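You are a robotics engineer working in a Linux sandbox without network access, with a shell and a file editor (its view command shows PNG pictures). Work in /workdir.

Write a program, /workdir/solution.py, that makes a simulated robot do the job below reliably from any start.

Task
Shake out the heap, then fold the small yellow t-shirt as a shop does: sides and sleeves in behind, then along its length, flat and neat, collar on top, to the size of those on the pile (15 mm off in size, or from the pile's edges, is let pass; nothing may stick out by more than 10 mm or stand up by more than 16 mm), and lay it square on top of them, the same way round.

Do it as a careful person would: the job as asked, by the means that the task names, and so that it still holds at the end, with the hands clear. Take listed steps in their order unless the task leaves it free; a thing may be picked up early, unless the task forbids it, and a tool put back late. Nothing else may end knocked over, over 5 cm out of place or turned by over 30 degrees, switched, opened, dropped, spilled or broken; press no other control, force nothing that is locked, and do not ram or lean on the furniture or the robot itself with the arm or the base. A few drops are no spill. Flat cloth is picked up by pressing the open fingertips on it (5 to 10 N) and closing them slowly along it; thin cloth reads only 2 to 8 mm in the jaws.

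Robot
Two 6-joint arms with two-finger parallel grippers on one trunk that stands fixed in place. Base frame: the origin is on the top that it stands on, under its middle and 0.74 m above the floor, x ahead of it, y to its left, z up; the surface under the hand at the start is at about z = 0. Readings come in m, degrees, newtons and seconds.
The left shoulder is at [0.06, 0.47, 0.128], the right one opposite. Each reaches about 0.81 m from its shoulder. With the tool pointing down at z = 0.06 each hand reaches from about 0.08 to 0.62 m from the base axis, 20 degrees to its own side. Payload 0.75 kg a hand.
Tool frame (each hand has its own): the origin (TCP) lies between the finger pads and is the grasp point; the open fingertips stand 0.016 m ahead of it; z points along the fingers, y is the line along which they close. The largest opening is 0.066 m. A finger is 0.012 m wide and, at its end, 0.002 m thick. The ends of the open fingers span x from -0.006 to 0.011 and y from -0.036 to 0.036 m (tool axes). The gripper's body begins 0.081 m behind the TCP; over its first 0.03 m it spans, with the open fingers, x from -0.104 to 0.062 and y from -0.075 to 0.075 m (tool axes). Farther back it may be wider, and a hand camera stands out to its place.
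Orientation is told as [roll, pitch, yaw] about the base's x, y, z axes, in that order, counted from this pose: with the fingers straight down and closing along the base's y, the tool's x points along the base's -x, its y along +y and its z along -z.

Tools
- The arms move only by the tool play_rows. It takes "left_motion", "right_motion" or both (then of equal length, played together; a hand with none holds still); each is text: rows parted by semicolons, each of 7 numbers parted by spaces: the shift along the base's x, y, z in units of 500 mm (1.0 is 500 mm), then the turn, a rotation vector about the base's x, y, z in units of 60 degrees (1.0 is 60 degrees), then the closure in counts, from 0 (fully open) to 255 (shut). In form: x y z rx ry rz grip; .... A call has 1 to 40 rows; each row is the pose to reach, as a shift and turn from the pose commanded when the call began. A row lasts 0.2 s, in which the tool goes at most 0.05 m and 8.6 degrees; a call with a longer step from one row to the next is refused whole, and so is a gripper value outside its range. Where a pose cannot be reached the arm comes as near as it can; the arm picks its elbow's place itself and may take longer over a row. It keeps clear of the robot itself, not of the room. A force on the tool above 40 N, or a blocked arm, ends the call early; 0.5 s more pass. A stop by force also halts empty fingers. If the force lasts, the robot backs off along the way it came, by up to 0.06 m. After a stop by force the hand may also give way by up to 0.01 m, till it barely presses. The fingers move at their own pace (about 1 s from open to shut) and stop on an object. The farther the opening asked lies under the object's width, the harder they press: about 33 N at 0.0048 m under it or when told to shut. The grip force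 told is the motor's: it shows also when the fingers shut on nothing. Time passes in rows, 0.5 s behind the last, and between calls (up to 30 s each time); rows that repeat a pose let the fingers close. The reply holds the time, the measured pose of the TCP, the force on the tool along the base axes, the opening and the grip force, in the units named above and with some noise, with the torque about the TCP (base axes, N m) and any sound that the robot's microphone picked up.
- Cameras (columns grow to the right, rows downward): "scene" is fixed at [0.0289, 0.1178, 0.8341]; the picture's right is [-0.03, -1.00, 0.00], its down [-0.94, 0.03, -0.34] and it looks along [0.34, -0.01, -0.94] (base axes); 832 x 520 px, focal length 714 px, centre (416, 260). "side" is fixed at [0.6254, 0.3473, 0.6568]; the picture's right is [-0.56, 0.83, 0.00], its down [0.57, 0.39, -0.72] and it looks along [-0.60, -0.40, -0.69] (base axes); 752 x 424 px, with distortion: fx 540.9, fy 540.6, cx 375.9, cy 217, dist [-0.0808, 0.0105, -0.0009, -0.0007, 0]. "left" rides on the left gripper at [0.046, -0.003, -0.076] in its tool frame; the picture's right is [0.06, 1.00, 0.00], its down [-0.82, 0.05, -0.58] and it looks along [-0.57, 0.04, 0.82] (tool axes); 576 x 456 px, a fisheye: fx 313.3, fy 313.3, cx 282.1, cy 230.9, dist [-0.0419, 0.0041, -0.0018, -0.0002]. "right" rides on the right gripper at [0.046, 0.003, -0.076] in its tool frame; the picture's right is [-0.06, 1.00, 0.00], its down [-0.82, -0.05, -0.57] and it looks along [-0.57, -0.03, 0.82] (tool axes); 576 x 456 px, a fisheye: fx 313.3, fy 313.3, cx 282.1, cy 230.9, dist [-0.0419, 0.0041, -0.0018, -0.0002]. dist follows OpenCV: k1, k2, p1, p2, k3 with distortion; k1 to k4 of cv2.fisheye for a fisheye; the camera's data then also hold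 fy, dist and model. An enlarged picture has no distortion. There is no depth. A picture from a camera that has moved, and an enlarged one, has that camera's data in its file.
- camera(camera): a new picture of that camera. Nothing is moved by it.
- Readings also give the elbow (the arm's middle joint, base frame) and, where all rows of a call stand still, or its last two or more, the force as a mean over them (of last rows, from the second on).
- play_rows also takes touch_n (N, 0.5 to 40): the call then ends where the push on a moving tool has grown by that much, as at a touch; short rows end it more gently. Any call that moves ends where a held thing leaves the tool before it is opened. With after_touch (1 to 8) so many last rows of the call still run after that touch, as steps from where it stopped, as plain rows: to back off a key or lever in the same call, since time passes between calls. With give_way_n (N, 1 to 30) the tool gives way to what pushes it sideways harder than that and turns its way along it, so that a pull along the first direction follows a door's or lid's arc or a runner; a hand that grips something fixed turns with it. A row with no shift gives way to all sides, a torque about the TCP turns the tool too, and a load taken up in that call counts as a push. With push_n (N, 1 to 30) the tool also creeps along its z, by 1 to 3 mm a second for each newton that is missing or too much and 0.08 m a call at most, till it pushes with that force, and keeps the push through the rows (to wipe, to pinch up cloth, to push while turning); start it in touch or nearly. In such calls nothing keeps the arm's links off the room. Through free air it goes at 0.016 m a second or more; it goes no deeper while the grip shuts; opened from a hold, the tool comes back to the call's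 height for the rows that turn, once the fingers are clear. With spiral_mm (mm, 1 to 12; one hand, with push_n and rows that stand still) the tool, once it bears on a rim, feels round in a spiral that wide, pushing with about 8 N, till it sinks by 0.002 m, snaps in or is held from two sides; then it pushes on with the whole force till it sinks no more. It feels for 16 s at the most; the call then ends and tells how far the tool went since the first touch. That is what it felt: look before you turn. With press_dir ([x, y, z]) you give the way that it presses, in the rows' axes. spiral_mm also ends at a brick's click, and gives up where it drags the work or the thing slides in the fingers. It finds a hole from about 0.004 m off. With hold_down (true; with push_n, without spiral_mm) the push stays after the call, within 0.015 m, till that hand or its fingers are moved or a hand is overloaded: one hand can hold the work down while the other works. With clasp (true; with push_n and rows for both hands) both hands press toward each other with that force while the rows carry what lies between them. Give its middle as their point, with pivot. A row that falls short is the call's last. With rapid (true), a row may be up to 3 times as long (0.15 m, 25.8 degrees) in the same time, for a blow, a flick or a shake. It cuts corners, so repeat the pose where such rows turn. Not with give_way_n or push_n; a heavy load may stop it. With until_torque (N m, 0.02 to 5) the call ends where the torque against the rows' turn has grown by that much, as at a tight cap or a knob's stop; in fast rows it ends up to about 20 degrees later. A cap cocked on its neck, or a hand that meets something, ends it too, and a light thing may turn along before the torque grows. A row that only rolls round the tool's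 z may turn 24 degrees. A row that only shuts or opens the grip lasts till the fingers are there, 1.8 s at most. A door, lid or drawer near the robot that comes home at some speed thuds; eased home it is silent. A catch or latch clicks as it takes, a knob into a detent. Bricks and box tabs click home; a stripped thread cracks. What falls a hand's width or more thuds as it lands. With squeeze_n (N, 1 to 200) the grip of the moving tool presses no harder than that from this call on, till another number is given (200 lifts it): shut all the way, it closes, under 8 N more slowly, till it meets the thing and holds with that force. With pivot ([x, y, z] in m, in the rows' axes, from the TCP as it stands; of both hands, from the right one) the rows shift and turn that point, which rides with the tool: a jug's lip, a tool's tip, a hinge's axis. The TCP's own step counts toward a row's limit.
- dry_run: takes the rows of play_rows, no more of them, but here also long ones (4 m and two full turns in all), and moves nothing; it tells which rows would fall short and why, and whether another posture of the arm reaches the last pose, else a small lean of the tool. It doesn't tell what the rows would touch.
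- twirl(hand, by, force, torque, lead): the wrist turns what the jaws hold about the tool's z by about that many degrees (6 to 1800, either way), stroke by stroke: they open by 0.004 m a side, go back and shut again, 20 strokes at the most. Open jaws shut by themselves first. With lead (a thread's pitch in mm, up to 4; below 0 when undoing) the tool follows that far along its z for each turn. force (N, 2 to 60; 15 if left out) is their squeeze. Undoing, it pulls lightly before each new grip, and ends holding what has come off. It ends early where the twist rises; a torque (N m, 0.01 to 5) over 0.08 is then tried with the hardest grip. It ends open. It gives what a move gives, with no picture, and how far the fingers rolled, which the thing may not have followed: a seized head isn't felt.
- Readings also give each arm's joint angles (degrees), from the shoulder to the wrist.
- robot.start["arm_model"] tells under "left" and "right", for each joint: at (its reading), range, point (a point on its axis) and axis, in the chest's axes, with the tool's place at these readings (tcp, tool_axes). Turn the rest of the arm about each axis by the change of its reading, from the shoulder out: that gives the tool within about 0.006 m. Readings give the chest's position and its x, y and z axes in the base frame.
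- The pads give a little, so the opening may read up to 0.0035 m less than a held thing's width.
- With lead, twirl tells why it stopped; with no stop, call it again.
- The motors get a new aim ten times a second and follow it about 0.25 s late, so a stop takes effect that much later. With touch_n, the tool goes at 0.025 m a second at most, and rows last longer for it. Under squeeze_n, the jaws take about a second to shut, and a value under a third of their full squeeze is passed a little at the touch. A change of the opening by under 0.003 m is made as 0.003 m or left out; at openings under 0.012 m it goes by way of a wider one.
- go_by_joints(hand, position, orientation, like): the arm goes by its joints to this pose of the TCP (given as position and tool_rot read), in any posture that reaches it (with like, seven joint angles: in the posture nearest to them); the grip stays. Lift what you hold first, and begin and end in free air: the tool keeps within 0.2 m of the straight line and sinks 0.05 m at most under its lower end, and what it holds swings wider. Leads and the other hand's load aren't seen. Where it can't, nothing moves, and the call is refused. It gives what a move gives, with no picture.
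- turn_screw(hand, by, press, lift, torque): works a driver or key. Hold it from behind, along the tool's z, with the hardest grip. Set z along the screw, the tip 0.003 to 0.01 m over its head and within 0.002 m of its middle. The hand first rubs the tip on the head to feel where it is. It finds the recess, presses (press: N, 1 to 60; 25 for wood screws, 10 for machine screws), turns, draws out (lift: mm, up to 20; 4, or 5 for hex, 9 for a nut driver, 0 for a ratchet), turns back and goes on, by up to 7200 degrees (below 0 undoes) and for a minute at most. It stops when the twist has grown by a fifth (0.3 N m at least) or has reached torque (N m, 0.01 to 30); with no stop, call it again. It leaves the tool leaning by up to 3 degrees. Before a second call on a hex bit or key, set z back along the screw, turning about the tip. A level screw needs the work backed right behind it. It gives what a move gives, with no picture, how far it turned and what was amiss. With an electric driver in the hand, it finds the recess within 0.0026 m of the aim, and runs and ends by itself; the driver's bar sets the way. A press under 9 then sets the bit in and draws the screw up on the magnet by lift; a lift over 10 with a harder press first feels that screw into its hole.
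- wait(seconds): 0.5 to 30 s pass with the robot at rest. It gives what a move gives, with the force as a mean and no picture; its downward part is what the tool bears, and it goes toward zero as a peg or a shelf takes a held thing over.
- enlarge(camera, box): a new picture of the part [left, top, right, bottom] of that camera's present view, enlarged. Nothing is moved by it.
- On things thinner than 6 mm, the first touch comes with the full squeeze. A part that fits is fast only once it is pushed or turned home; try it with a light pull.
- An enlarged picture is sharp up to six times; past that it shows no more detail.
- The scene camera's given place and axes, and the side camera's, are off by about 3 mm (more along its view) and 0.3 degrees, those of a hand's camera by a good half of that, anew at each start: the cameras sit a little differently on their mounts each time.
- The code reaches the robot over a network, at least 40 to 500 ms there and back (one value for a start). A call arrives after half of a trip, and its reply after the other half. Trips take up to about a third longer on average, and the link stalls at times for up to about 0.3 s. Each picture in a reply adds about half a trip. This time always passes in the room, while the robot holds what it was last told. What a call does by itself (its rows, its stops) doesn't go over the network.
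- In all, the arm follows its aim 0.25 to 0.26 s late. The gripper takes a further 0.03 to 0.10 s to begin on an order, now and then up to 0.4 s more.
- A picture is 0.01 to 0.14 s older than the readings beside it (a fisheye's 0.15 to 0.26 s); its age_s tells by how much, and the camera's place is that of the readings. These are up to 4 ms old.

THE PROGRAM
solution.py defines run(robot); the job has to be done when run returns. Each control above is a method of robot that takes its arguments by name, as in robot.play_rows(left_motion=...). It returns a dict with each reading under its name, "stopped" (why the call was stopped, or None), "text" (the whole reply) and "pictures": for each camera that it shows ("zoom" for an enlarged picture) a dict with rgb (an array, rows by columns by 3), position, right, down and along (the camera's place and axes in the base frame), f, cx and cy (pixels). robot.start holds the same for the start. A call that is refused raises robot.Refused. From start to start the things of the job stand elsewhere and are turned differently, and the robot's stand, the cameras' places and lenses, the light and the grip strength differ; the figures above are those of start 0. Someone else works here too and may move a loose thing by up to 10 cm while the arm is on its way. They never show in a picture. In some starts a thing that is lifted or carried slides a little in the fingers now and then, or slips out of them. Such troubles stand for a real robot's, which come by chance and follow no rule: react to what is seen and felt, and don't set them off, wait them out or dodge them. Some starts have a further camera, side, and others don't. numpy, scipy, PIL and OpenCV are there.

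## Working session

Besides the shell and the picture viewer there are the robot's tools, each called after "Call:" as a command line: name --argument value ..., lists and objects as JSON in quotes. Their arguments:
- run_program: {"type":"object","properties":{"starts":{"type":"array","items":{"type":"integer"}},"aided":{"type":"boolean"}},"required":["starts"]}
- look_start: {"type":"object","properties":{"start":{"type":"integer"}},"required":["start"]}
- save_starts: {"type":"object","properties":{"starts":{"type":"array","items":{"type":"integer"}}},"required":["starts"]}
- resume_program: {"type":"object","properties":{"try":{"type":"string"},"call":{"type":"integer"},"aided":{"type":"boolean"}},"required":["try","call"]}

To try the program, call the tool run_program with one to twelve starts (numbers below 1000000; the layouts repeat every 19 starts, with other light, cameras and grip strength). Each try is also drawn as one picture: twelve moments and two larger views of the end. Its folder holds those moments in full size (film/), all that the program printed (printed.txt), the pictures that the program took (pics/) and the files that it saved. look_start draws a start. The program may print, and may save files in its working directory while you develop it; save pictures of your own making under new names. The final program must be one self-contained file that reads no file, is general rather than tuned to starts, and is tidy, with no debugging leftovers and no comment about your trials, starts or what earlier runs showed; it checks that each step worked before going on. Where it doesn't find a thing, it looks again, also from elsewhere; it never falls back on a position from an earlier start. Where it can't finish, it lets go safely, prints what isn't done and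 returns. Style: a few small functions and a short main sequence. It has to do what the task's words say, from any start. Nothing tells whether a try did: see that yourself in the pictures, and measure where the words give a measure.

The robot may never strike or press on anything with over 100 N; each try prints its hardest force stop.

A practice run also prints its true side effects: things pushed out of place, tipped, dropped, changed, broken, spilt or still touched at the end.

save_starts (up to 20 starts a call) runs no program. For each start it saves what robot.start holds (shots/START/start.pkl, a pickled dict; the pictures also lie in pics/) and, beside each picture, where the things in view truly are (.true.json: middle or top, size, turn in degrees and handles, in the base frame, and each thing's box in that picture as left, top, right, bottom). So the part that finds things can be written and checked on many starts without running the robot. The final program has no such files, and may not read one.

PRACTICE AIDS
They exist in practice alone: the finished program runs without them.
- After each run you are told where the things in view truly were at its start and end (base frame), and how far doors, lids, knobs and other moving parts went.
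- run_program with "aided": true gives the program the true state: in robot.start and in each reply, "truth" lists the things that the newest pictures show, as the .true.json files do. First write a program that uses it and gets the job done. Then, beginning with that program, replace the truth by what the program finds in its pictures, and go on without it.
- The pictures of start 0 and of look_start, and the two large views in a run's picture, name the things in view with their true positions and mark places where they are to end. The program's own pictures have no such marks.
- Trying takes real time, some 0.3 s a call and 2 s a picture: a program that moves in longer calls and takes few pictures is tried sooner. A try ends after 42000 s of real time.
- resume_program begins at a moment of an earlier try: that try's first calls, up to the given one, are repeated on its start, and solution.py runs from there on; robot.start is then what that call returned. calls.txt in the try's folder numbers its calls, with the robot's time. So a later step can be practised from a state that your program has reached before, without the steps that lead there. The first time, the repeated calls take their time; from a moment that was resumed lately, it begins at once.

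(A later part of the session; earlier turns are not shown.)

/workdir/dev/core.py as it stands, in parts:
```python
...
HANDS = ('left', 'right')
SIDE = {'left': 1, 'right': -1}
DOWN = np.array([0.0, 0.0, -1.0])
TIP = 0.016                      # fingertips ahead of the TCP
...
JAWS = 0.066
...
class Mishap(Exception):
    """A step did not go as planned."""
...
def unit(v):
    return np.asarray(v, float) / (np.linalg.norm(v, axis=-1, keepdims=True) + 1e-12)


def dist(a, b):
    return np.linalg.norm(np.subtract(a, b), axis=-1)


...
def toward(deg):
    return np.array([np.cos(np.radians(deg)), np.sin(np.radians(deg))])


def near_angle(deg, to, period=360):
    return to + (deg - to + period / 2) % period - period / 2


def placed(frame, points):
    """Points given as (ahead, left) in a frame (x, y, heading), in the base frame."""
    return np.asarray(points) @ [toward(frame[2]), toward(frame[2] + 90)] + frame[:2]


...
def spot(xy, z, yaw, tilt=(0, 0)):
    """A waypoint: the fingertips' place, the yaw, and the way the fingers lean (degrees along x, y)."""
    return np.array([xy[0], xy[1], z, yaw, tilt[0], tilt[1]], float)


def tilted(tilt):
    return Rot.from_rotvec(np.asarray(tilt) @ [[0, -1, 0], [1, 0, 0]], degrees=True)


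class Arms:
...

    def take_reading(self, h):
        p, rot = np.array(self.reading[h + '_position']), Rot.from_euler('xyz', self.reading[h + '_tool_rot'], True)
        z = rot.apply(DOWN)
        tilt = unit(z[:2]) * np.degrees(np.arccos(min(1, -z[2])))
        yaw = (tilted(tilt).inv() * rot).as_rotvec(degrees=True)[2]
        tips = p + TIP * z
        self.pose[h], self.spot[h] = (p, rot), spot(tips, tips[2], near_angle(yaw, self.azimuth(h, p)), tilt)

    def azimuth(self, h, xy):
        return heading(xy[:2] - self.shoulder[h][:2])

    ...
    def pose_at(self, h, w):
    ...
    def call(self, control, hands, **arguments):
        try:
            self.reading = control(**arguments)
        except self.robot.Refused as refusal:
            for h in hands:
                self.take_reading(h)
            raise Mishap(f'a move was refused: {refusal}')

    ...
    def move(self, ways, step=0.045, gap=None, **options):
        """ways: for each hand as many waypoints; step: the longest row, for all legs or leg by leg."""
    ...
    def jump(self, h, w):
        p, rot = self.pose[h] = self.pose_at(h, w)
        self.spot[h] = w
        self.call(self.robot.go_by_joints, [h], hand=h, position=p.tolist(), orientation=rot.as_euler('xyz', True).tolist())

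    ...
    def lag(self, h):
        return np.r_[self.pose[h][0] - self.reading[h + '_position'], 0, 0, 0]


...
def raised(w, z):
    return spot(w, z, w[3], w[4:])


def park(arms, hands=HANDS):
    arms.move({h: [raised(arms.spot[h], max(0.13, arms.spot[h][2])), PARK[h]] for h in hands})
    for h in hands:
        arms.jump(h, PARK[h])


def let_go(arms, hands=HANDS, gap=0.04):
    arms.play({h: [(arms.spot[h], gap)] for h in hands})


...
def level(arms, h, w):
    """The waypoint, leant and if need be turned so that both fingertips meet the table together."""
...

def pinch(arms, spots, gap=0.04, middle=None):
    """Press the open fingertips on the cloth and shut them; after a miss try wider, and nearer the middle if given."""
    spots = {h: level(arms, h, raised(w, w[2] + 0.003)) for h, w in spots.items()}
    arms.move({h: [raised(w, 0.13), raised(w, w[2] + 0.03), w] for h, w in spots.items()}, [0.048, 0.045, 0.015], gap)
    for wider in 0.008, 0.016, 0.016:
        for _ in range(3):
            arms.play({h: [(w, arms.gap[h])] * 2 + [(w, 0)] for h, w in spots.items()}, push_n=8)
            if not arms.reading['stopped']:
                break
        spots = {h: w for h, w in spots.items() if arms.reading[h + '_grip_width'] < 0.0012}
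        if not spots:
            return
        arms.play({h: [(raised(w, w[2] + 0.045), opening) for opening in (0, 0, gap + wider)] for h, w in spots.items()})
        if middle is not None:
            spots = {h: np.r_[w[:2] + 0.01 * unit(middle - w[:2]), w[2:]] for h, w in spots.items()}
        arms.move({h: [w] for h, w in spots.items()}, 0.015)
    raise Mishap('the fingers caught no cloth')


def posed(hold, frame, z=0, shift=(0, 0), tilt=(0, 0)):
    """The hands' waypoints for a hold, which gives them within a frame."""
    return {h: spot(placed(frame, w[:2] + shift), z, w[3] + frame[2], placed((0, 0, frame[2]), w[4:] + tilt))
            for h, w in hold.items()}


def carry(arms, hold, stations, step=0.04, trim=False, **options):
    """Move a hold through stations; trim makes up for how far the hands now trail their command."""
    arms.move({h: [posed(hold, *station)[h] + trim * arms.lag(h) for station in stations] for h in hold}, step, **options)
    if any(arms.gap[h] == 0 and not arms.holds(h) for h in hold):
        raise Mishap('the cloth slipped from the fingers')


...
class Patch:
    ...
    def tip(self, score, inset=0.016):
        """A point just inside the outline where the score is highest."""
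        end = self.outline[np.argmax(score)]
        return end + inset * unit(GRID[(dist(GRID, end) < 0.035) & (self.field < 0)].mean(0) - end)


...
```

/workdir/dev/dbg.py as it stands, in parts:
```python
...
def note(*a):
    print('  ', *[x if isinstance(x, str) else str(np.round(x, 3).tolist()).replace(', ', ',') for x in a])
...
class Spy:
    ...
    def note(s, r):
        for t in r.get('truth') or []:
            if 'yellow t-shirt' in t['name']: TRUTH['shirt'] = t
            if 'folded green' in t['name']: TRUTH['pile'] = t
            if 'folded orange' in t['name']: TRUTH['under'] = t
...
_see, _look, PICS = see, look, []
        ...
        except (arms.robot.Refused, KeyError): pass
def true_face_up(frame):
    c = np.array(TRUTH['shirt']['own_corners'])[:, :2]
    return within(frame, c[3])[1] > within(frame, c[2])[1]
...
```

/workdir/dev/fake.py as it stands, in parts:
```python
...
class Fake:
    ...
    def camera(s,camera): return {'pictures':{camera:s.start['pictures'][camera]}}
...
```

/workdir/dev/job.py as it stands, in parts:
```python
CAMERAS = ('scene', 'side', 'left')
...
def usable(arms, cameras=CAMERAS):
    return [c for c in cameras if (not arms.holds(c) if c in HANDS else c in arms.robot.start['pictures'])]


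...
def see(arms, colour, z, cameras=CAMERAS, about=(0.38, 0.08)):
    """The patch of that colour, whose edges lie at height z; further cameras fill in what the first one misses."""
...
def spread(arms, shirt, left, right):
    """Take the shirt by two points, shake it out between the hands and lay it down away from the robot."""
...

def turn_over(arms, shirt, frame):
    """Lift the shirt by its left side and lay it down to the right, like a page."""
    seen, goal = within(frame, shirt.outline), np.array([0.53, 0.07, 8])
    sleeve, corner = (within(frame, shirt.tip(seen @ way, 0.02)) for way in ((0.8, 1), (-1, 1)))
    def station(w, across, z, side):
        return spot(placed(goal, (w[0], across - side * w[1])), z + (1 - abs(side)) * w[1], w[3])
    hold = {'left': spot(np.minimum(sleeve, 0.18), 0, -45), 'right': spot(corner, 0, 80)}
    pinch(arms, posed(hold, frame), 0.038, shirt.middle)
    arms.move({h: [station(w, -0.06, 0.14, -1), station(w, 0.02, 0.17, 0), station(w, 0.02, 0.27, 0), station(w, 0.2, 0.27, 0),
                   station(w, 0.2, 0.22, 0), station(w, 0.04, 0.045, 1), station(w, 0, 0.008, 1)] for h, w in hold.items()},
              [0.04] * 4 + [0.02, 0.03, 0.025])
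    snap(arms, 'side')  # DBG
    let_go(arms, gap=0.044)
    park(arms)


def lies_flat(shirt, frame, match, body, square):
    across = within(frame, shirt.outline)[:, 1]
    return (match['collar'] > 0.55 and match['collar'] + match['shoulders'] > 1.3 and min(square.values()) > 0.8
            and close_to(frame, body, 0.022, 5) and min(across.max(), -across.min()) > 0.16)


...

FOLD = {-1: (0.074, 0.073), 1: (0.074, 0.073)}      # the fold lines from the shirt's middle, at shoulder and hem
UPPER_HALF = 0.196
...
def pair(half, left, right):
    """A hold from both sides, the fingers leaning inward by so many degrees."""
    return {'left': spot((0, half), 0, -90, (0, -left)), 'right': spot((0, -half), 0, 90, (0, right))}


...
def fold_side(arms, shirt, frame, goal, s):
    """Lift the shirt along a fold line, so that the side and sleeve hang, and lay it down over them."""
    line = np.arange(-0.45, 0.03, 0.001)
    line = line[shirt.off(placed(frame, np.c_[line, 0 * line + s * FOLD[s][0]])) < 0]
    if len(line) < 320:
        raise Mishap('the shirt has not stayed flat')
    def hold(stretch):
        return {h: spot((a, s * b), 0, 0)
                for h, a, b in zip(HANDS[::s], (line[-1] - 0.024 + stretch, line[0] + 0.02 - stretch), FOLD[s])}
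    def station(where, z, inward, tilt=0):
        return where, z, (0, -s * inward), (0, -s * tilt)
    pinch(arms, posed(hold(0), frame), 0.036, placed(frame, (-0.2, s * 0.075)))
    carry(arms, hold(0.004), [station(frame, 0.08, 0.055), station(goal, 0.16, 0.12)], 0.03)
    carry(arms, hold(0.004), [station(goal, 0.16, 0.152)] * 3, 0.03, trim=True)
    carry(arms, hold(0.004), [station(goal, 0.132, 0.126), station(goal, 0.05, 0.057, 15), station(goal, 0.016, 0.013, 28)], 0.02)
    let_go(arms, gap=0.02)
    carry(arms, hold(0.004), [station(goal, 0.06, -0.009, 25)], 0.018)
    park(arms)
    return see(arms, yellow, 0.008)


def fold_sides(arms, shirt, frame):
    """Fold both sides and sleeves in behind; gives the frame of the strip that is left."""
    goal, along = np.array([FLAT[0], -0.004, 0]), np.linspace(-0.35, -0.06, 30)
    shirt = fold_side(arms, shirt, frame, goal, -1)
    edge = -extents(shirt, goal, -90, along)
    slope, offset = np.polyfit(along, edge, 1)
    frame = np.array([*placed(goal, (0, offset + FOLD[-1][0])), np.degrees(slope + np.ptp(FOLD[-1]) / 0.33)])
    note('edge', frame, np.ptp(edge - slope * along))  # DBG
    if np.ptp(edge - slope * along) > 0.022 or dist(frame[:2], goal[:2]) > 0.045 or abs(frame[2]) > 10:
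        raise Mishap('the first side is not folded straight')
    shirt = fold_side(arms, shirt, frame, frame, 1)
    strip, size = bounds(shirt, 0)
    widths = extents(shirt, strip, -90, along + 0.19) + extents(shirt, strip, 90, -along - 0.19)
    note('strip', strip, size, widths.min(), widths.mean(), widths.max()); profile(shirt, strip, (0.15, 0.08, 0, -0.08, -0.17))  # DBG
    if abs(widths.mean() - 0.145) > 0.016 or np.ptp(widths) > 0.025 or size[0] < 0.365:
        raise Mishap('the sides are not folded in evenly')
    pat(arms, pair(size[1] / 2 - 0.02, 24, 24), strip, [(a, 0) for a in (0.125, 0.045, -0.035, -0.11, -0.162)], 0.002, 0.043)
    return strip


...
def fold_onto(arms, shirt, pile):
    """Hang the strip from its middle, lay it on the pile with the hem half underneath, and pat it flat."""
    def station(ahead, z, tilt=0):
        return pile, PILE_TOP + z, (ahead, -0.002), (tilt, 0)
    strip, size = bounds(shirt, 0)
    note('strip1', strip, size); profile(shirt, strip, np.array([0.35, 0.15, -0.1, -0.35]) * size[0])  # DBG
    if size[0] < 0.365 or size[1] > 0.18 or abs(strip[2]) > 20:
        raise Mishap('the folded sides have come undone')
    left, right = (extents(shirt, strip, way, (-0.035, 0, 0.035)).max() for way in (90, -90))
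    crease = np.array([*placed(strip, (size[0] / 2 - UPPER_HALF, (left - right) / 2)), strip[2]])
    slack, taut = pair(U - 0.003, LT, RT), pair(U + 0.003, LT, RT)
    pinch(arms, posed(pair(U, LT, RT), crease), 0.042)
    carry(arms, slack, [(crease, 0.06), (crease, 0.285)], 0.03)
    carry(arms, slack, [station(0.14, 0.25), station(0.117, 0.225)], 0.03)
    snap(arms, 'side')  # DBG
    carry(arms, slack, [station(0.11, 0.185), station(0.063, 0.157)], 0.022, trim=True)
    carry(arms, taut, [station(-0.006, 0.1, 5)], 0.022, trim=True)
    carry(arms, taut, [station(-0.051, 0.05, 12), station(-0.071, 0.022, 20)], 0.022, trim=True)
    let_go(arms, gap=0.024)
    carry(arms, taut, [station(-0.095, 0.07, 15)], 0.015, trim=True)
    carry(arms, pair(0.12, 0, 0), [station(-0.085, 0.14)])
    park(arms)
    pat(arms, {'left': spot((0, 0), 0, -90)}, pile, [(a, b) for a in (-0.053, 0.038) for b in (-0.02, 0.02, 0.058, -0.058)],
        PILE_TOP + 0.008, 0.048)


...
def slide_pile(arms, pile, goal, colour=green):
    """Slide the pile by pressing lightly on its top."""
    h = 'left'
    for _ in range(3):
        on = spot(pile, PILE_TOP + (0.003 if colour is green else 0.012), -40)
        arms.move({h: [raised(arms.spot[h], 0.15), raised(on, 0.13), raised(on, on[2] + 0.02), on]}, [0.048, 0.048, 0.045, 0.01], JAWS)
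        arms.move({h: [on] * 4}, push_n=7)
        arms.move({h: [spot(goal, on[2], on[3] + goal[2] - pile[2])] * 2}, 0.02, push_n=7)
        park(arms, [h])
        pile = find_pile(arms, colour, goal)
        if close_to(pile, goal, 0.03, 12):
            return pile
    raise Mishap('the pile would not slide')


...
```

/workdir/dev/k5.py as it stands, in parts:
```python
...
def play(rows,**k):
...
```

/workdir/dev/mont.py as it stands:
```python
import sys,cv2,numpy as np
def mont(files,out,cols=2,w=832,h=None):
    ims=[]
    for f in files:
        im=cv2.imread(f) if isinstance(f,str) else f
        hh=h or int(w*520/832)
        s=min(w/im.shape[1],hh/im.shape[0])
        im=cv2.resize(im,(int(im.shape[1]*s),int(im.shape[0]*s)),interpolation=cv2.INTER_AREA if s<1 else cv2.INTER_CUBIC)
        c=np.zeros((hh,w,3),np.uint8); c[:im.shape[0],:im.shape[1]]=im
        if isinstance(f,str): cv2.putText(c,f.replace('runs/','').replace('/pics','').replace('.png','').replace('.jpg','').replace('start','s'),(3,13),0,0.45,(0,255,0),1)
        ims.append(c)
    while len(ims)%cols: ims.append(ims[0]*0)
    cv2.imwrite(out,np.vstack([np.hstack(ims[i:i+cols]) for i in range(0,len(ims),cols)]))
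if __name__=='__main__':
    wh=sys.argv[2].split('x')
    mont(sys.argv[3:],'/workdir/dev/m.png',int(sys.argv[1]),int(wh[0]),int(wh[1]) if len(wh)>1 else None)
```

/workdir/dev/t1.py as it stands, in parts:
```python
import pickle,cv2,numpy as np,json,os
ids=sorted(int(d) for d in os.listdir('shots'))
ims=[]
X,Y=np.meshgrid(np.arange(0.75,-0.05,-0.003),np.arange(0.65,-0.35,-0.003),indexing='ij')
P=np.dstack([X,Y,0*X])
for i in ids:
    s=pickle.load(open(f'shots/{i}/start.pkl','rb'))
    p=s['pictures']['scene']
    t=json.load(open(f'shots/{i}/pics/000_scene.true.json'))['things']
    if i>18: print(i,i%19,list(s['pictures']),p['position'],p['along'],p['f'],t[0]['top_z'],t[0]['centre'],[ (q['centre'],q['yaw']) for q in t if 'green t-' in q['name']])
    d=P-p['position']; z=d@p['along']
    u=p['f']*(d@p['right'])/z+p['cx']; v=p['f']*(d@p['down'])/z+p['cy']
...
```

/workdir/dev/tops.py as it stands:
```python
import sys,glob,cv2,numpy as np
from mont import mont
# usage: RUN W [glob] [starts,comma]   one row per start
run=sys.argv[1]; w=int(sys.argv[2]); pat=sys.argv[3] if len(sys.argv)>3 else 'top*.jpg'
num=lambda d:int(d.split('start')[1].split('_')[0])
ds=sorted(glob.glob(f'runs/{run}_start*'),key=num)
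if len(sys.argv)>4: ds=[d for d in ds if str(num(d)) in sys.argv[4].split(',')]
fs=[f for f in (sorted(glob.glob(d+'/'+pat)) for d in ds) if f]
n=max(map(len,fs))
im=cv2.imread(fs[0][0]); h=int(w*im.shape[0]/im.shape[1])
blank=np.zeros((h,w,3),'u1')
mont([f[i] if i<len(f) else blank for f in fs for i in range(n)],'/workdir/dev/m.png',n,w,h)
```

View /workdir/dev/m.png

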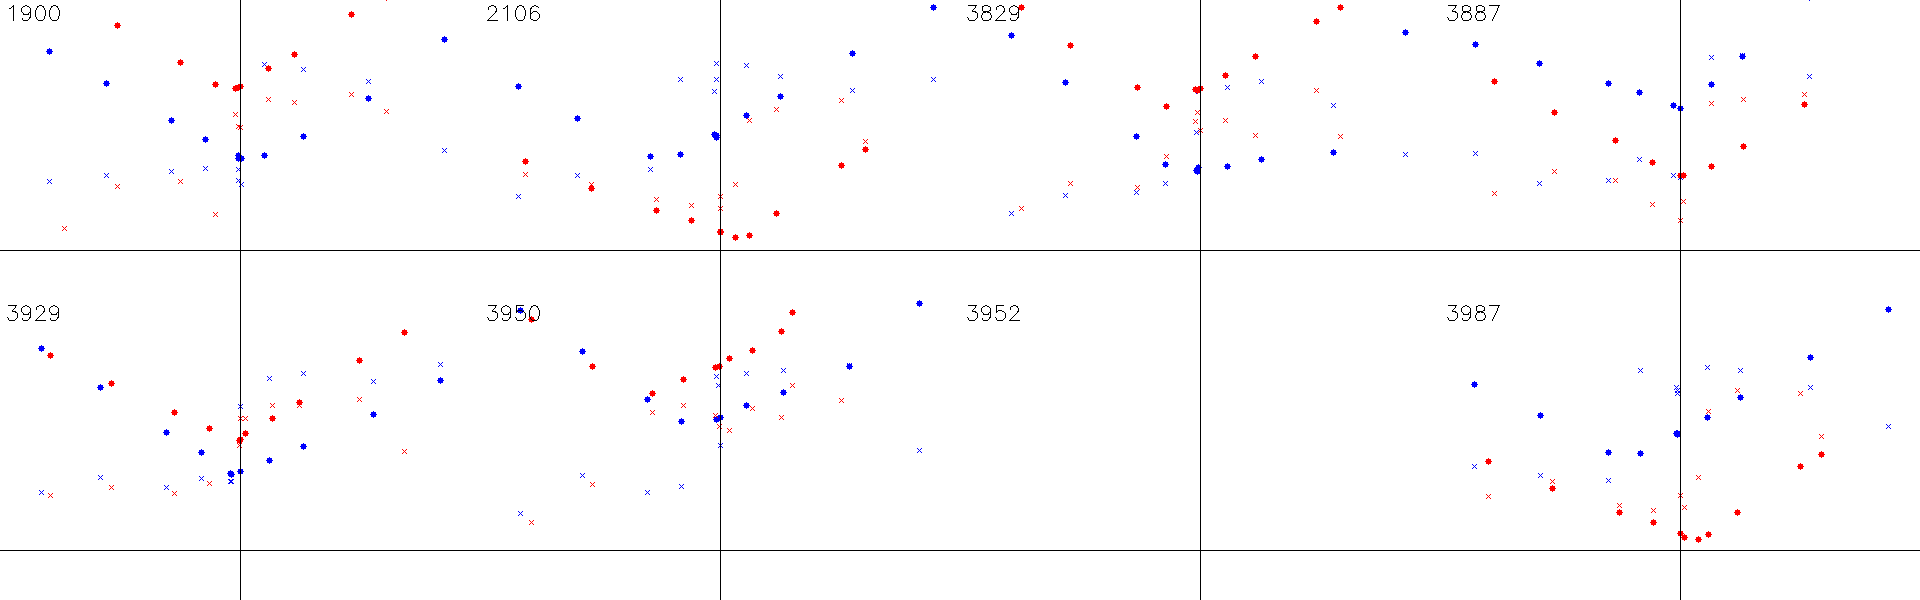

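```bash
cd /workdir
grep -A4 "slide_pile |" runs/021_start1900/log.txt | cut -c1-120 | head -8; for s in 2084 3863; do grep -B1 -A12 "turn_over/pinch" runs/021_start$s/log.txt | cut -c1-200| head -16; done; python3 dev/mont.py 3 640x500 runs/021_start2084/top06.jpg runs/021_start2084/snap*.jpg runs/021_start2084/top07.jpg runs/021_start3863/top05.jpg runs/021_start3863/snap*.jpg runs/021_start3863/top06.jpg
```

```text
#66 163.5s/1850 fold_shirt/slide_pile | l [338,418,44] e[-1,-1,-1] F[1,0,3] w65.7
#67 165.0s/1852 fold_shirt/slide_pile | l [338,418,44] e[-1,0,-8] F[0,0,7] w66.0
#68 168.6s/1859 fold_shirt/slide_pile | l [310,180,44] e[3,4,-9] F[-3,8,9] w65.3
#69 171.1s/1863 slide_pile/park | l [280,470,200] e[-1,1,-14] F[3,-1,-1] w65.7
#70 172.0s/1863 fold_shirt/slide_pile/park/jump | l [280,470,200] e[-2,1,-8] F[-1,0,-5] w65.7
#71 173.6s/1864 slide_pile/find_pile | l [280,470,200] e[-2,0,-7] F[1,0,-5] w65.7
   truepile [0.317,0.183,-1.0] under [-0.007,0.034]
   FACE False [0.524,0.046,0.126] said False scene 0.567
#65 164.8s/2194 turn_over/pinch | l [441,195,3] e[1,1,-1] F[2,-2,3] w38.5 | r [151,164,3] e[-1,2,9] F[-2,-10,13] w38.2
#66 171.0s/2336 shake_out/turn_over/pinch | l [441,195,3] e[-3,-7,-2] F[3,-6,10] w2.9 | r [151,164,3] e[1,2,8] F[0,3,11] w3.6
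#67 179.8s/2499 shake_out/turn_over | l [466,-62,33] e[-6,0,-11] F[-4,4,1] w2.8 | r [174,-73,33] e[0,-2,-7] F[4,8,-2] w3.4
#68 181.2s/2530 shake_out/turn_over | l [469,-88,8] e[-3,-2,1] F[-7,9,8] w2.8 | r [178,-99,8] e[0,0,0] F[3,8,5] w2.9
#71 184.4s/2618 shake_out/turn_over/let_go | l [469,-88,8] e[-5,-4,2] F[-2,0,0] w44.1 | r [178,-99,8] e[2,-2,-1] F[3,5,5] w42.8
#72 189.6s/2649 turn_over/park | l [280,470,200] e[3,-2,-6] F[6,0,2] w44.2 | r [200,-300,200] e[1,2,0] F[2,4,1] w43.7
#73 190.6s/2650 shake_out/turn_over/park/jump | l [280,470,200] e[0,-1,-6] F[2,0,-2] w44.2
#74 191.5s/2651 shake_out/turn_over/park/jump | r [200,-300,200] e[-1,1,-3] F[3,4,3] w43.7
   truth [[0.109,0.064,0.002],[0.16,-0.077,0.014],[0.447,-0.029,0.018],[0.383,0.208,0.002]] neck [0.502,0.001,0.002] open 0.8 top 0.03
   top07 (call 75) scene
   fit [0.517,0.006,9.222] [1.0,0.778,0.5,0.472,0.542] [0.508,0.015,11.321] [0.5,0.708] 0.098
#76 198.1s/2670 trail/pinch | l [155,-111,3] e[0,2,-2] F[0,-4,10] w40.5
#77 200.6s/2723 shake_out/trail/pinch | l [155,-111,3] e[2,2,-2] F[0,2,10] w4.8
#78 204.3s/2795 trail/draw_out | l [270,30,580] e[3,-9,-21] F[-1,0,-4] w4.2
   FACE False [0.518,0.058,2.049] said False scene 0.338
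#56 130.0s/1694 turn_over/pinch | l [438,208,3] e[2,0,4] F[0,1,11] w38.4 | r [145,175,3] e[2,-2,-2] F[-2,-13,7] w38.2
#57 132.6s/1755 shake_out/turn_over/pinch | l [438,208,3] e[0,-4,2] F[2,-3,14] w4.2 | r [145,175,3] e[12,2,-2] F[0,-14,10] w3.4
#58 141.5s/1911 shake_out/turn_over | l [472,-53,45] e[-5,3,-14] F[-8,11,0] w4.2 | r [178,-71,45] e[2,0,-17] F[4,8,-2] w3.2
#59 143.0s/1945 shake_out/turn_over | l [477,-92,8] e[0,0,3] F[0,0,10] w4.2 | r [184,-110,8] e[1,7,-6] F[2,8,8] w3.2
#62 144.9s/1990 shake_out/turn_over/let_go | l [477,-92,8] e[7,4,1] F[-3,7,7] w43.9 | r [184,-110,8] e[-3,6,-7] F[0,6,10] w43.3
#63 150.1s/2018 turn_over/park | l [280,470,200] e[1,-1,-5] F[5,0,2] w44.1 | r [200,-300,200] e[1,5,-10] F[4,4,1] w43.7
#64 151.0s/2019 shake_out/turn_over/park/jump | l [280,470,200] e[0,-1,-5] F[3,-1,0] w44.1
#65 152.0s/2020 shake_out/turn_over/park/jump | r [200,-300,200] e[-2,-1,-8] F[0,2,-4] w43.7
   truth [[0.138,0.071,0.002],[0.179,-0.086,0.008],[0.454,-0.099,0.006],[0.423,0.191,0.006]] neck [0.523,-0.025,0.002] open 0.78 top 0.04
   top06 (call 66) scene
   fit [0.528,-0.02,3.83] [1.0,0.722,0.5,0.444,0.5] [0.532,0.012,10.205] [0.5,0.792] 0.096
#67 158.3s/2031 trail/pinch | l [178,-114,3] e[-2,4,0] F[-2,11,7] w40.3
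#68 160.2s/2068 shake_out/trail/pinch | l [178,-114,3] e[3,4,0] F[-3,12,10] w1.7
#69 163.9s/2119 trail/draw_out | l [270,30,580] e[2,-11,-22] F[0,-1,-4] w1.5
```

View /workdir/dev/m.png

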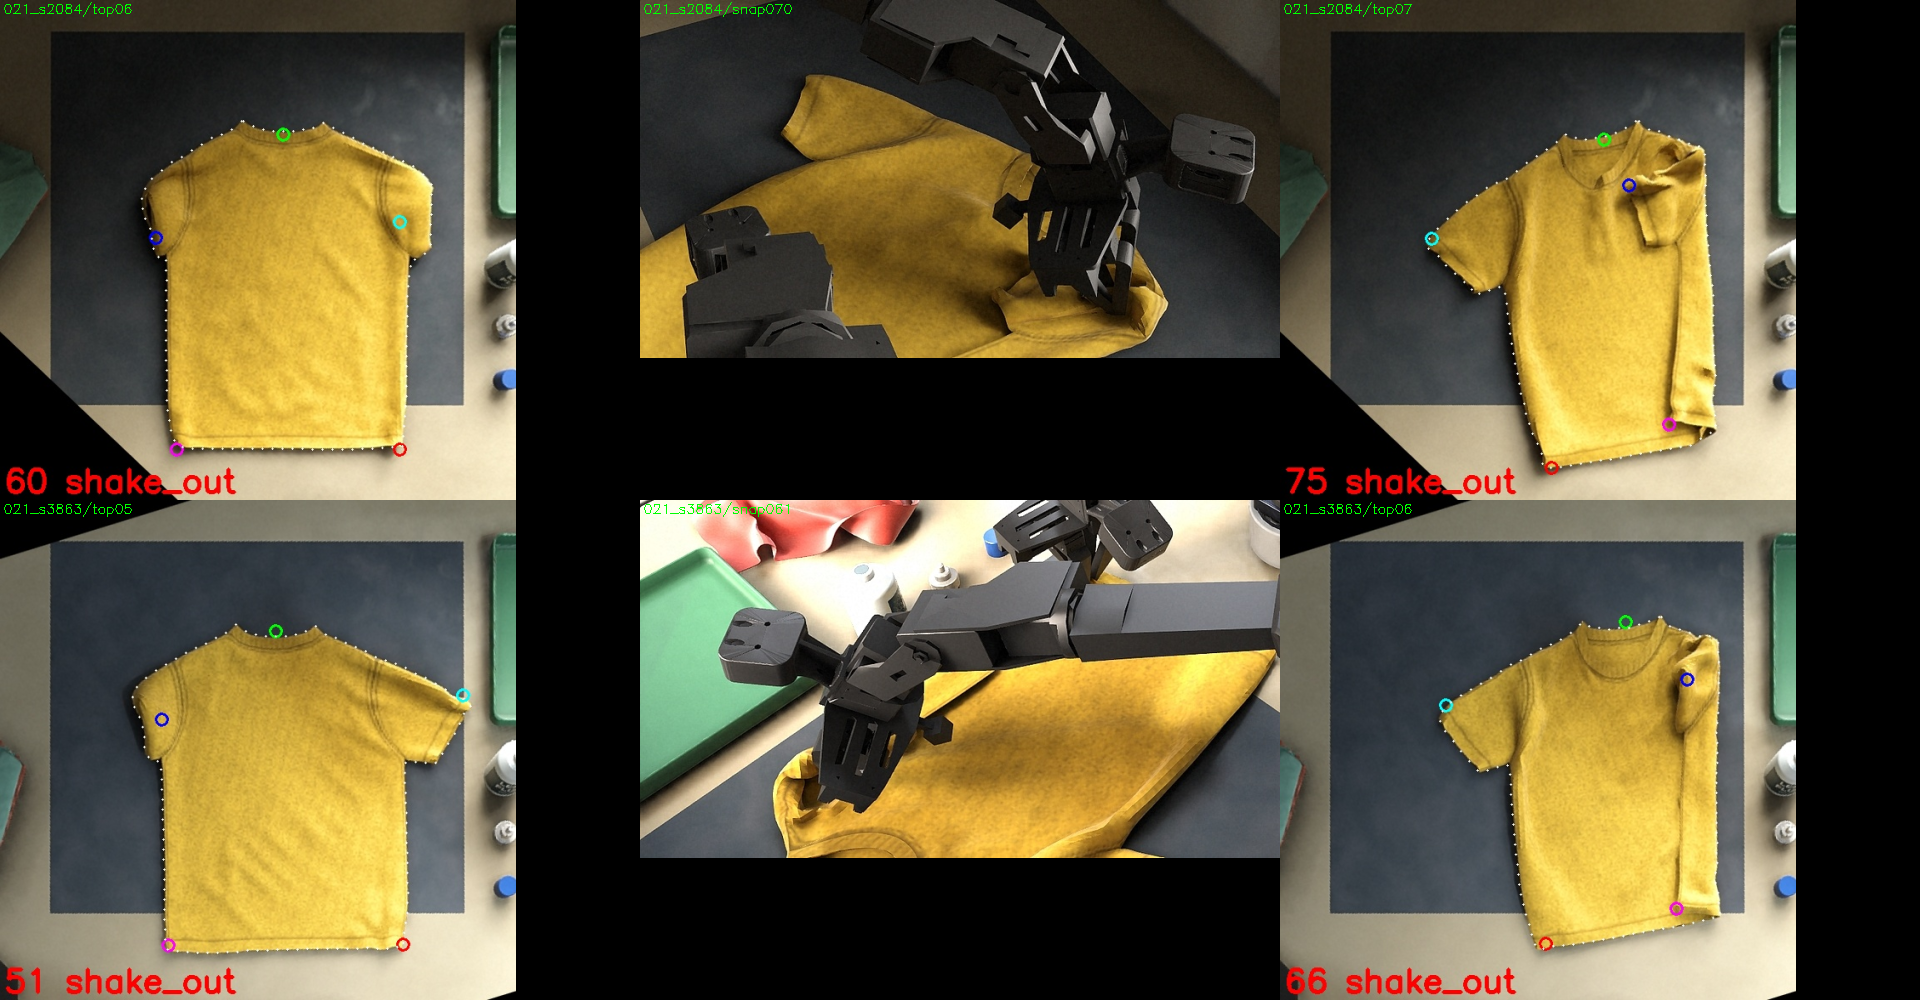

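```bash
cd /workdir; python3 dev/q22.py 020 | grep -v "strip\|packet\|check\|final" | cut -c1-110; python3 dev/tops.py 020 130 'top*.jpg' 1920,3807,3843,3863,77009
```

```text
== 1920 [0]
  133s 05  FACE False False scene None side 0.170 left 0.346
  448s 18  FACE True True scene None side 9.991 left 8.227
== 3807 [1]
  189s 07  FACE False False scene 0.707 side None left 0.672
  306s 11  FACE True True scene 12.05 side None left 10.40
== 3829 [1]
  117s 04  FACE True True scene 10.40 side None left 5.001
  263s 10  Beginning again: forced.
  428s 18  FACE True True scene 11.57 side None left 2.350
== 3843 [0]
  174s 06  FACE False False scene 0.545 side 0.275 left 0.259
  427s 16  FACE False False scene 0.441 side 0.252 left 0.388
  509s 18     CAPPED
== 3863 [0]
  114s 04  FACE False False scene 0.446 side 0.595 left 7.153
  223s 08  FACE True True scene 11.86 side 11.06 left 7.570
== 3887 [0]
  91s 03  FACE True True scene 8.552 side None left 6.568
  244s 09  Beginning again: the folded shirt does not match the pile.
  488s 20  FACE True True scene 8.969 side None left 9.859
== 3909 [0]
  117s 04  FACE True True scene 10.17 side 10.38 left 8.920
== 3929 [0]
  130s 04  FACE True True scene 12.06 side None left 9.588
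  298s 10  Beginning again: the folded shirt does not match the pile.
  485s 19  FACE False False scene 0.600 side None left 0.282
  539s 20     CAPPED
== 3950 [0]
  105s 04  FACE True True scene 9.318 side None left 6.142
== 3952 [0]
  114s 04  FACE True True scene None side 12.54 left 13.23
  255s 10  Beginning again: the folded shirt does not match the pile.
  402s 18  FACE True True scene None side 9.274 left 10.82
== 3987 [0]
  109s 04  FACE True True scene 9.871 side None left 7.065
  262s 10  Beginning again: the folded shirt does not match the pile.
  498s 20     CAPPED
== 77009 [0]
  500s 19     CAPPED
```

View /workdir/dev/m.png

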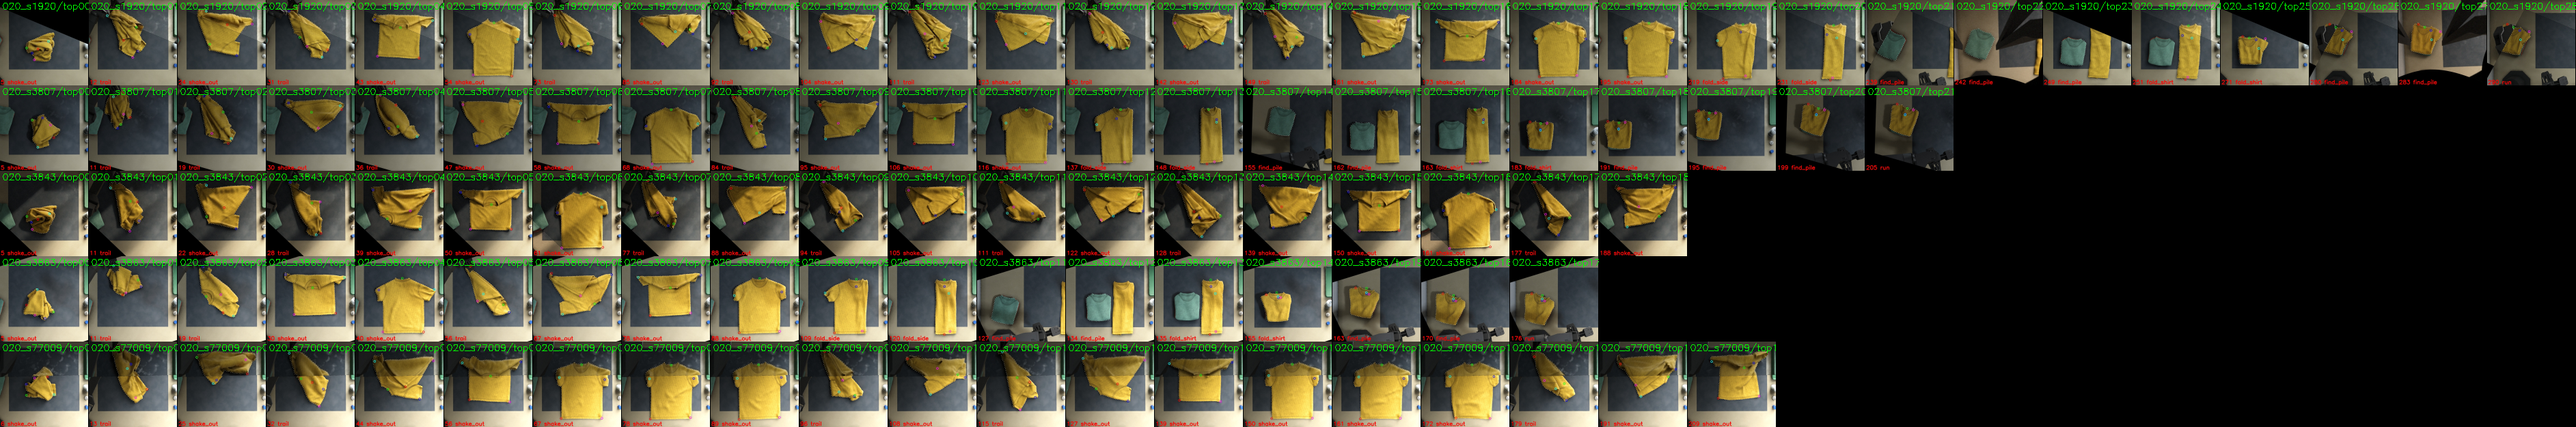

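```bash
cd /workdir; python3 - <<'EOF'
import re
c=open('dev/core.py').read()
old=c[c.index("def pinch(arms, spots"):c.index("def posed(")]
new='''def settle(arms, spots):
    """Feel the cloth with either fingertip in turn; gives the waypoints at which both bear on it alike."""
    def rocked(w, degrees):
        return spot(w, w[2], w[3], w[4:] + degrees * toward(w[3] + 90))
    spots, felt = {h: w + arms.lag(h) * [1, 1, 0, 0, 0, 0] for h, w in spots.items()}, []
    arms.move({h: [raised(rocked(w, 7), w[2] + up) for up in (0.025, 0.011)] for h, w in spots.items()}, 0.01)
    for h, w in spots.items():
        arms.assume(h, rocked(w, 7))
    for rows in [7] * 5, [3.5, 0, -3.5, -7, -7, -7]:
        arms.play({h: [(rocked(w, degrees), arms.gap[h]) for degrees in rows] for h, w in spots.items()},
                  push_n=4, press_dir=DOWN.tolist())
        felt.append({h: arms.fingertips(h) for h in spots})
    for h, w in spots.items():
        (z0, slope0), (z1, slope1) = ((tips[h][0][2], tips[h][1].apply([0, 1, 0])[2]) for tips in felt)
        spots[h] = rocked(w, 7 * np.clip((z1 - z0) / (arms.gap[h] / 2 + 0.002) / (abs(slope1 - slope0) + 1e-6), -1, 1))
        note('settle', h, z0 * 1000, z1 * 1000, np.degrees([slope0, slope1]), spots[h][4:] - w[4:], (felt[1][h][0][:2] - w[:2]) * 1000)  # DBG
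    arms.play({h: [(w, arms.gap[h])] * 2 for h, w in spots.items()}, push_n=8, press_dir=DOWN.tolist())
    touch_pictures(arms, spots)  # DBG
    return spots


def shut(arms, spots, push):
    for _ in range(3):
        arms.play({h: [(w, arms.gap[h])] * 2 + [(w, 0)] for h, w in spots.items()}, push_n=push)
        if not arms.reading['stopped']:
            break


def pinch(arms, spots, gap=0.04, middle=None, evenly=False):
    """Press the open fingertips on the cloth and shut them; after a miss try wider, and nearer the middle if given."""
    spots = {h: level(arms, h, raised(w, w[2] + 0.003)) for h, w in spots.items()}
    arms.move({h: [raised(w, 0.13), raised(w, w[2] + 0.03), raised(w, w[2] + 0.03 * evenly)] for h, w in spots.items()},
              [0.048, 0.045, 0.015], gap)
    if evenly:
        spots = settle(arms, spots)
    for wider in 0.008, 0.016, 0.016:
        shut(arms, spots, 8)
        spots = {h: w for h, w in spots.items() if arms.reading[h + '_grip_width'] < 0.0012}
        if not spots:
            return
        arms.play({h: [(raised(w, w[2] + 0.045), opening) for opening in (0, 0, gap + wider)] for h, w in spots.items()})
        if middle is not None:
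            spots = {h: np.r_[w[:2] + 0.01 * unit(middle - w[:2]), w[2:]] for h, w in spots.items()}
        arms.move({h: [w] for h, w in spots.items()}, 0.015)
    raise Mishap('the fingers caught no cloth')


'''
c=c.replace(old,new).replace("(0, 0, gap + wider)","(0, 0, min(JAWS, gap + wider))")
old=c[c.index("    def take_reading(self, h):"):c.index("    def azimuth(")]
new='''    def fingertips(self, h):
        rot = Rot.from_euler('xyz', self.reading[h + '_tool_rot'], True)
        return self.reading[h + '_position'] + TIP * rot.apply(DOWN), rot

    def take_reading(self, h):
        tips, rot = self.fingertips(h)
        z = rot.apply(DOWN)
        tilt = unit(z[:2]) * np.degrees(np.arccos(min(1, -z[2])))
        yaw = (tilted(tilt).inv() * rot).as_rotvec(degrees=True)[2]
        self.pose[h], self.spot[h] = (tips - TIP * z, rot), spot(tips, tips[2], near_angle(yaw, self.azimuth(h, tips)), tilt)

    def assume(self, h, w):
        """Count further moves from this waypoint."""
        self.pose[h], self.spot[h] = self.pose_at(h, w), w

'''
c=c.replace(old,new)
c=c.replace('''        p, rot = self.pose[h] = self.pose_at(h, w)
        self.spot[h] = w
''','''        self.assume(h, w)
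        p, rot = self.pose[h]
''')
open('dev/core.py','w').write(c)

j=open('dev/job.py').read()
old=j[j.index("def turn_over("):j.index("def lies_flat(")]
new='''def turn_over(arms, shirt, frame):
    """Swing the shirt a quarter turn by its sleeves, and spread it again with the hands changed over."""
    hold = {h: spot((-0.088, 0.158 * SIDE[h]), 0, -90 * SIDE[h], (0, -SIDE[h] * 0)) for h in HANDS}
    hold['right'][3] = 45
    swung = np.array([0.35, 0.01, -90])
    pinch(arms, posed(hold, frame), 0.038, shirt.middle)
    carry(arms, hold, [(frame, 0.15), (np.array([0.42, 0.08, -30]), 0.33), (swung, 0.33, (-0.05, 0)), (swung, 0.27, (-0.05, 0)),
                       (swung, 0.012, (0.088, 0))], [0.04, 0.04, 0.04, 0.03, 0.03])
    let_go(arms)
    park(arms)
    shirt = see(arms, yellow, 0.004)
    spread(arms, shirt, *(shirt.tip(-dist(shirt.outline, placed(swung, (0.05, -0.35 * SIDE[h])))) for h in HANDS))


'''
j=j.replace(old,new)
j=j.replace("0.036, placed(frame, (-0.2, s * 0.075)))","0.036, placed(frame, (-0.2, s * 0.075)), evenly=True)")
j=j.replace("FOLD = {-1: (0.074, 0.073), 1: (0.074, 0.073)}","FOLD = {-1: (0.076, 0.075), 1: (0.076, 0.075)}").replace("abs(widths.mean() - 0.145) > 0.016","abs(widths.mean() - 0.15) > 0.018")
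old=j[j.index("    def station(ahead, z, tilt=0):"):j.index("    carry(arms, pair(0.12, 0, 0)")]
new=old.replace("(ahead, -0.002)","(ahead, 0.001)").replace("pinch(arms, posed(pair(U, LT, RT), crease), 0.042)\n","""pinch(arms, posed(pair(U, LT, RT), crease), GAP, evenly=True)
    thin = {h: arms.spot[h] for h in HANDS if arms.reading[h + '_grip_width'] < 0.0052}
    if thin:
        let_go(arms, thin, GAP + 0.008)
        shut(arms, thin, 12)
    d = (GAP - 0.042) / 2
""").replace("station(0.117, 0.225)","station(0.117, 0.225 - d)").replace("station(0.11, 0.185), station(0.063, 0.157)","station(0.11, 0.185 - d), station(0.063, 0.157 - d)").replace("station(-0.006, 0.1, 5)","station(-0.006 + d / 2, 0.1 - d / 2, 5)").replace("station(-0.051, 0.05, 12), station(-0.071, 0.022, 20)","station(-0.051 + d, 0.05, 12), station(-0.071 + d, 0.022, 20)").replace("station(-0.095, 0.07, 15)","station(-0.095 + d, 0.07, 15)")
j=j.replace(old,new)
j=j.replace("""        arms.move({h: [on] * 4}, push_n=7)
        arms.move({h: [spot(goal, on[2], on[3] + goal[2] - pile[2])] * 2}, 0.02, push_n=7)
""","""        arms.move({h: [on] * 6 + [spot(goal, on[2], on[3] + goal[2] - pile[2])] * 2}, 0.014, push_n=11)
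""")
open('dev/job.py','w').write(j)
d=open('dev/dbg.py').read()
d=d.replace("def true_face_up(","""import pickle
def touch_pictures(arms, spots):
    if dist(spots['left'][:2], spots['right'][:2]) > 0.1: return
    mid = (spots['left'][:2] + spots['right'][:2]) / 2
    out = {'reading': {k: v for k, v in arms.reading.items() if k not in ('pictures', 'truth')}, 'spots': spots}
    for c in usable(arms, CAMERAS[:2]): out[c] = _look(arms, c, mid, 0.3)
    for h in HANDS: out[h] = arms.robot.camera(camera=h)['pictures'][h]
    for c in ('scene', 'side', *HANDS):
        out[c] = dict(out[c]); cv2.imwrite(f'touch{arms.robot.n:03d}_{c}.jpg', out[c].pop('rgb')[:, :, ::-1], [cv2.IMWRITE_JPEG_QUALITY, 97])
    pickle.dump(out, open(f'touch{arms.robot.n:03d}.pkl', 'wb'))
def true_face_up(""")
open('dev/dbg.py','w').write(d)
EOF
cat dev/k4.py dev/k5.py; sed -n '/^def fold_onto/,/^def check_fold/p' dev/job.py
```

```text
from fake import *
A=setup(2); S.SPY.append(A.robot)
pr=A.robot.r.play_rows
def spy(**k):
    r=pr(**k); builtins.print({h:(np.round(r[h+'_position'],3).tolist(),np.round(r[h+'_tool_rot']).tolist()) for h in S.HANDS}); return r
pa=A.play
def play(rows,**k):
    if len(rows)==2:
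      for (a,_),(b,_) in list(zip(*rows.values()))[::4]:
        o=[]
        for h,w in zip(rows,(a,b)):
            p,r=A.pose_at(h,w); z=r.apply(S.DOWN); o+=[h[0],np.round(w[:3],2).tolist(),round(np.degrees(np.arccos(-z[2]))),round(1000*S.dist(p+S.TIP*z,w[:3]))]
        builtins.print(*o)
    pa(rows,**k)

S.turn_over(A,flat(S.FLAT),S.FLAT)
A.play=pa
st=np.array([.32,-.004,0]);p=np.array([.315,.19,3])
for S.U,S.LT,S.RT in [(0.027, 40, 42), (0.016, 46, 46)]: S.fold_onto(A,rect(st,-.195,.195,.075),p)
print(''.join(l for l in open('log.txt') if '!!' in l), A.reading['time_s'])
from fake import *
A=setup(2); S.SPY.append(A.robot)
pa=A.play
def play(rows,**k):
    if len(rows)==2:
        g=[]
        for (a,_),(b,_) in zip(*rows.values()):
            P=[]
            for h,w in zip(rows,(a,b)):
                p,r=A.pose_at(h,w); P.append(p+r.apply([[.104,y,z] for y in np.linspace(-.03,.03,7) for z in (.081,.096,.111)]))
            g.append(((P[0][:,1].min()-P[1][:,1].max()),S.dist(P[0][:,None],P[1]).min()))
        builtins.print(np.round(np.min(g,0)*1000).astype(int).tolist(),end=' ')
    pa(rows,**k)
A.play=play
st=np.array([.32,-.004,0]);p=np.array([.315,.18,0])
for S.U,S.LT,S.RT in [(.04,34,42),(0.029, 34, 44), (0.019, 35, 48)]: S.fold_onto(A,rect(st,-.195,.195,.075),p); builtins.print()
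print(''.join(l for l in open('log.txt') if '!!' in l), A.reading['time_s'])
def fold_onto(arms, shirt, pile):
    """Hang the strip from its middle, lay it on the pile with the hem half underneath, and pat it flat."""
    def station(ahead, z, tilt=0):
        return pile, PILE_TOP + z, (ahead, 0.001), (tilt, 0)
    strip, size = bounds(shirt, 0)
    note('strip1', strip, size); profile(shirt, strip, np.array([0.35, 0.15, -0.1, -0.35]) * size[0])  # DBG
    if size[0] < 0.365 or size[1] > 0.18 or abs(strip[2]) > 20:
        raise Mishap('the folded sides have come undone')
    left, right = (extents(shirt, strip, way, (-0.035, 0, 0.035)).max() for way in (90, -90))
    crease = np.array([*placed(strip, (size[0] / 2 - UPPER_HALF, (left - right) / 2)), strip[2]])
    slack, taut = pair(U - 0.003, LT, RT), pair(U + 0.003, LT, RT)
    pinch(arms, posed(pair(U, LT, RT), crease), GAP, evenly=True)
    thin = {h: arms.spot[h] for h in HANDS if arms.reading[h + '_grip_width'] < 0.0052}
    if thin:
        let_go(arms, thin, GAP + 0.008)
        shut(arms, thin, 12)
    d = (GAP - 0.042) / 2
    carry(arms, slack, [(crease, 0.06), (crease, 0.285)], 0.03)
    carry(arms, slack, [station(0.14, 0.25), station(0.117, 0.225 - d)], 0.03)
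    snap(arms, 'side')  # DBG
    carry(arms, slack, [station(0.11, 0.185 - d), station(0.063, 0.157 - d)], 0.022, trim=True)
    carry(arms, taut, [station(-0.006 + d / 2, 0.1 - d / 2, 5)], 0.022, trim=True)
    carry(arms, taut, [station(-0.051 + d, 0.05, 12), station(-0.071 + d, 0.022, 20)], 0.022, trim=True)
    let_go(arms, gap=0.024)
    carry(arms, taut, [station(-0.095 + d, 0.07, 15)], 0.015, trim=True)
    carry(arms, pair(0.12, 0, 0), [station(-0.085, 0.14)])
    park(arms)
    pat(arms, {'left': spot((0, 0), 0, -90)}, pile, [(a, b) for a in (-0.053, 0.038) for b in (-0.02, 0.02, 0.058, -0.058)],
        PILE_TOP + 0.008, 0.048)


def check_fold(shirt, pile):
```

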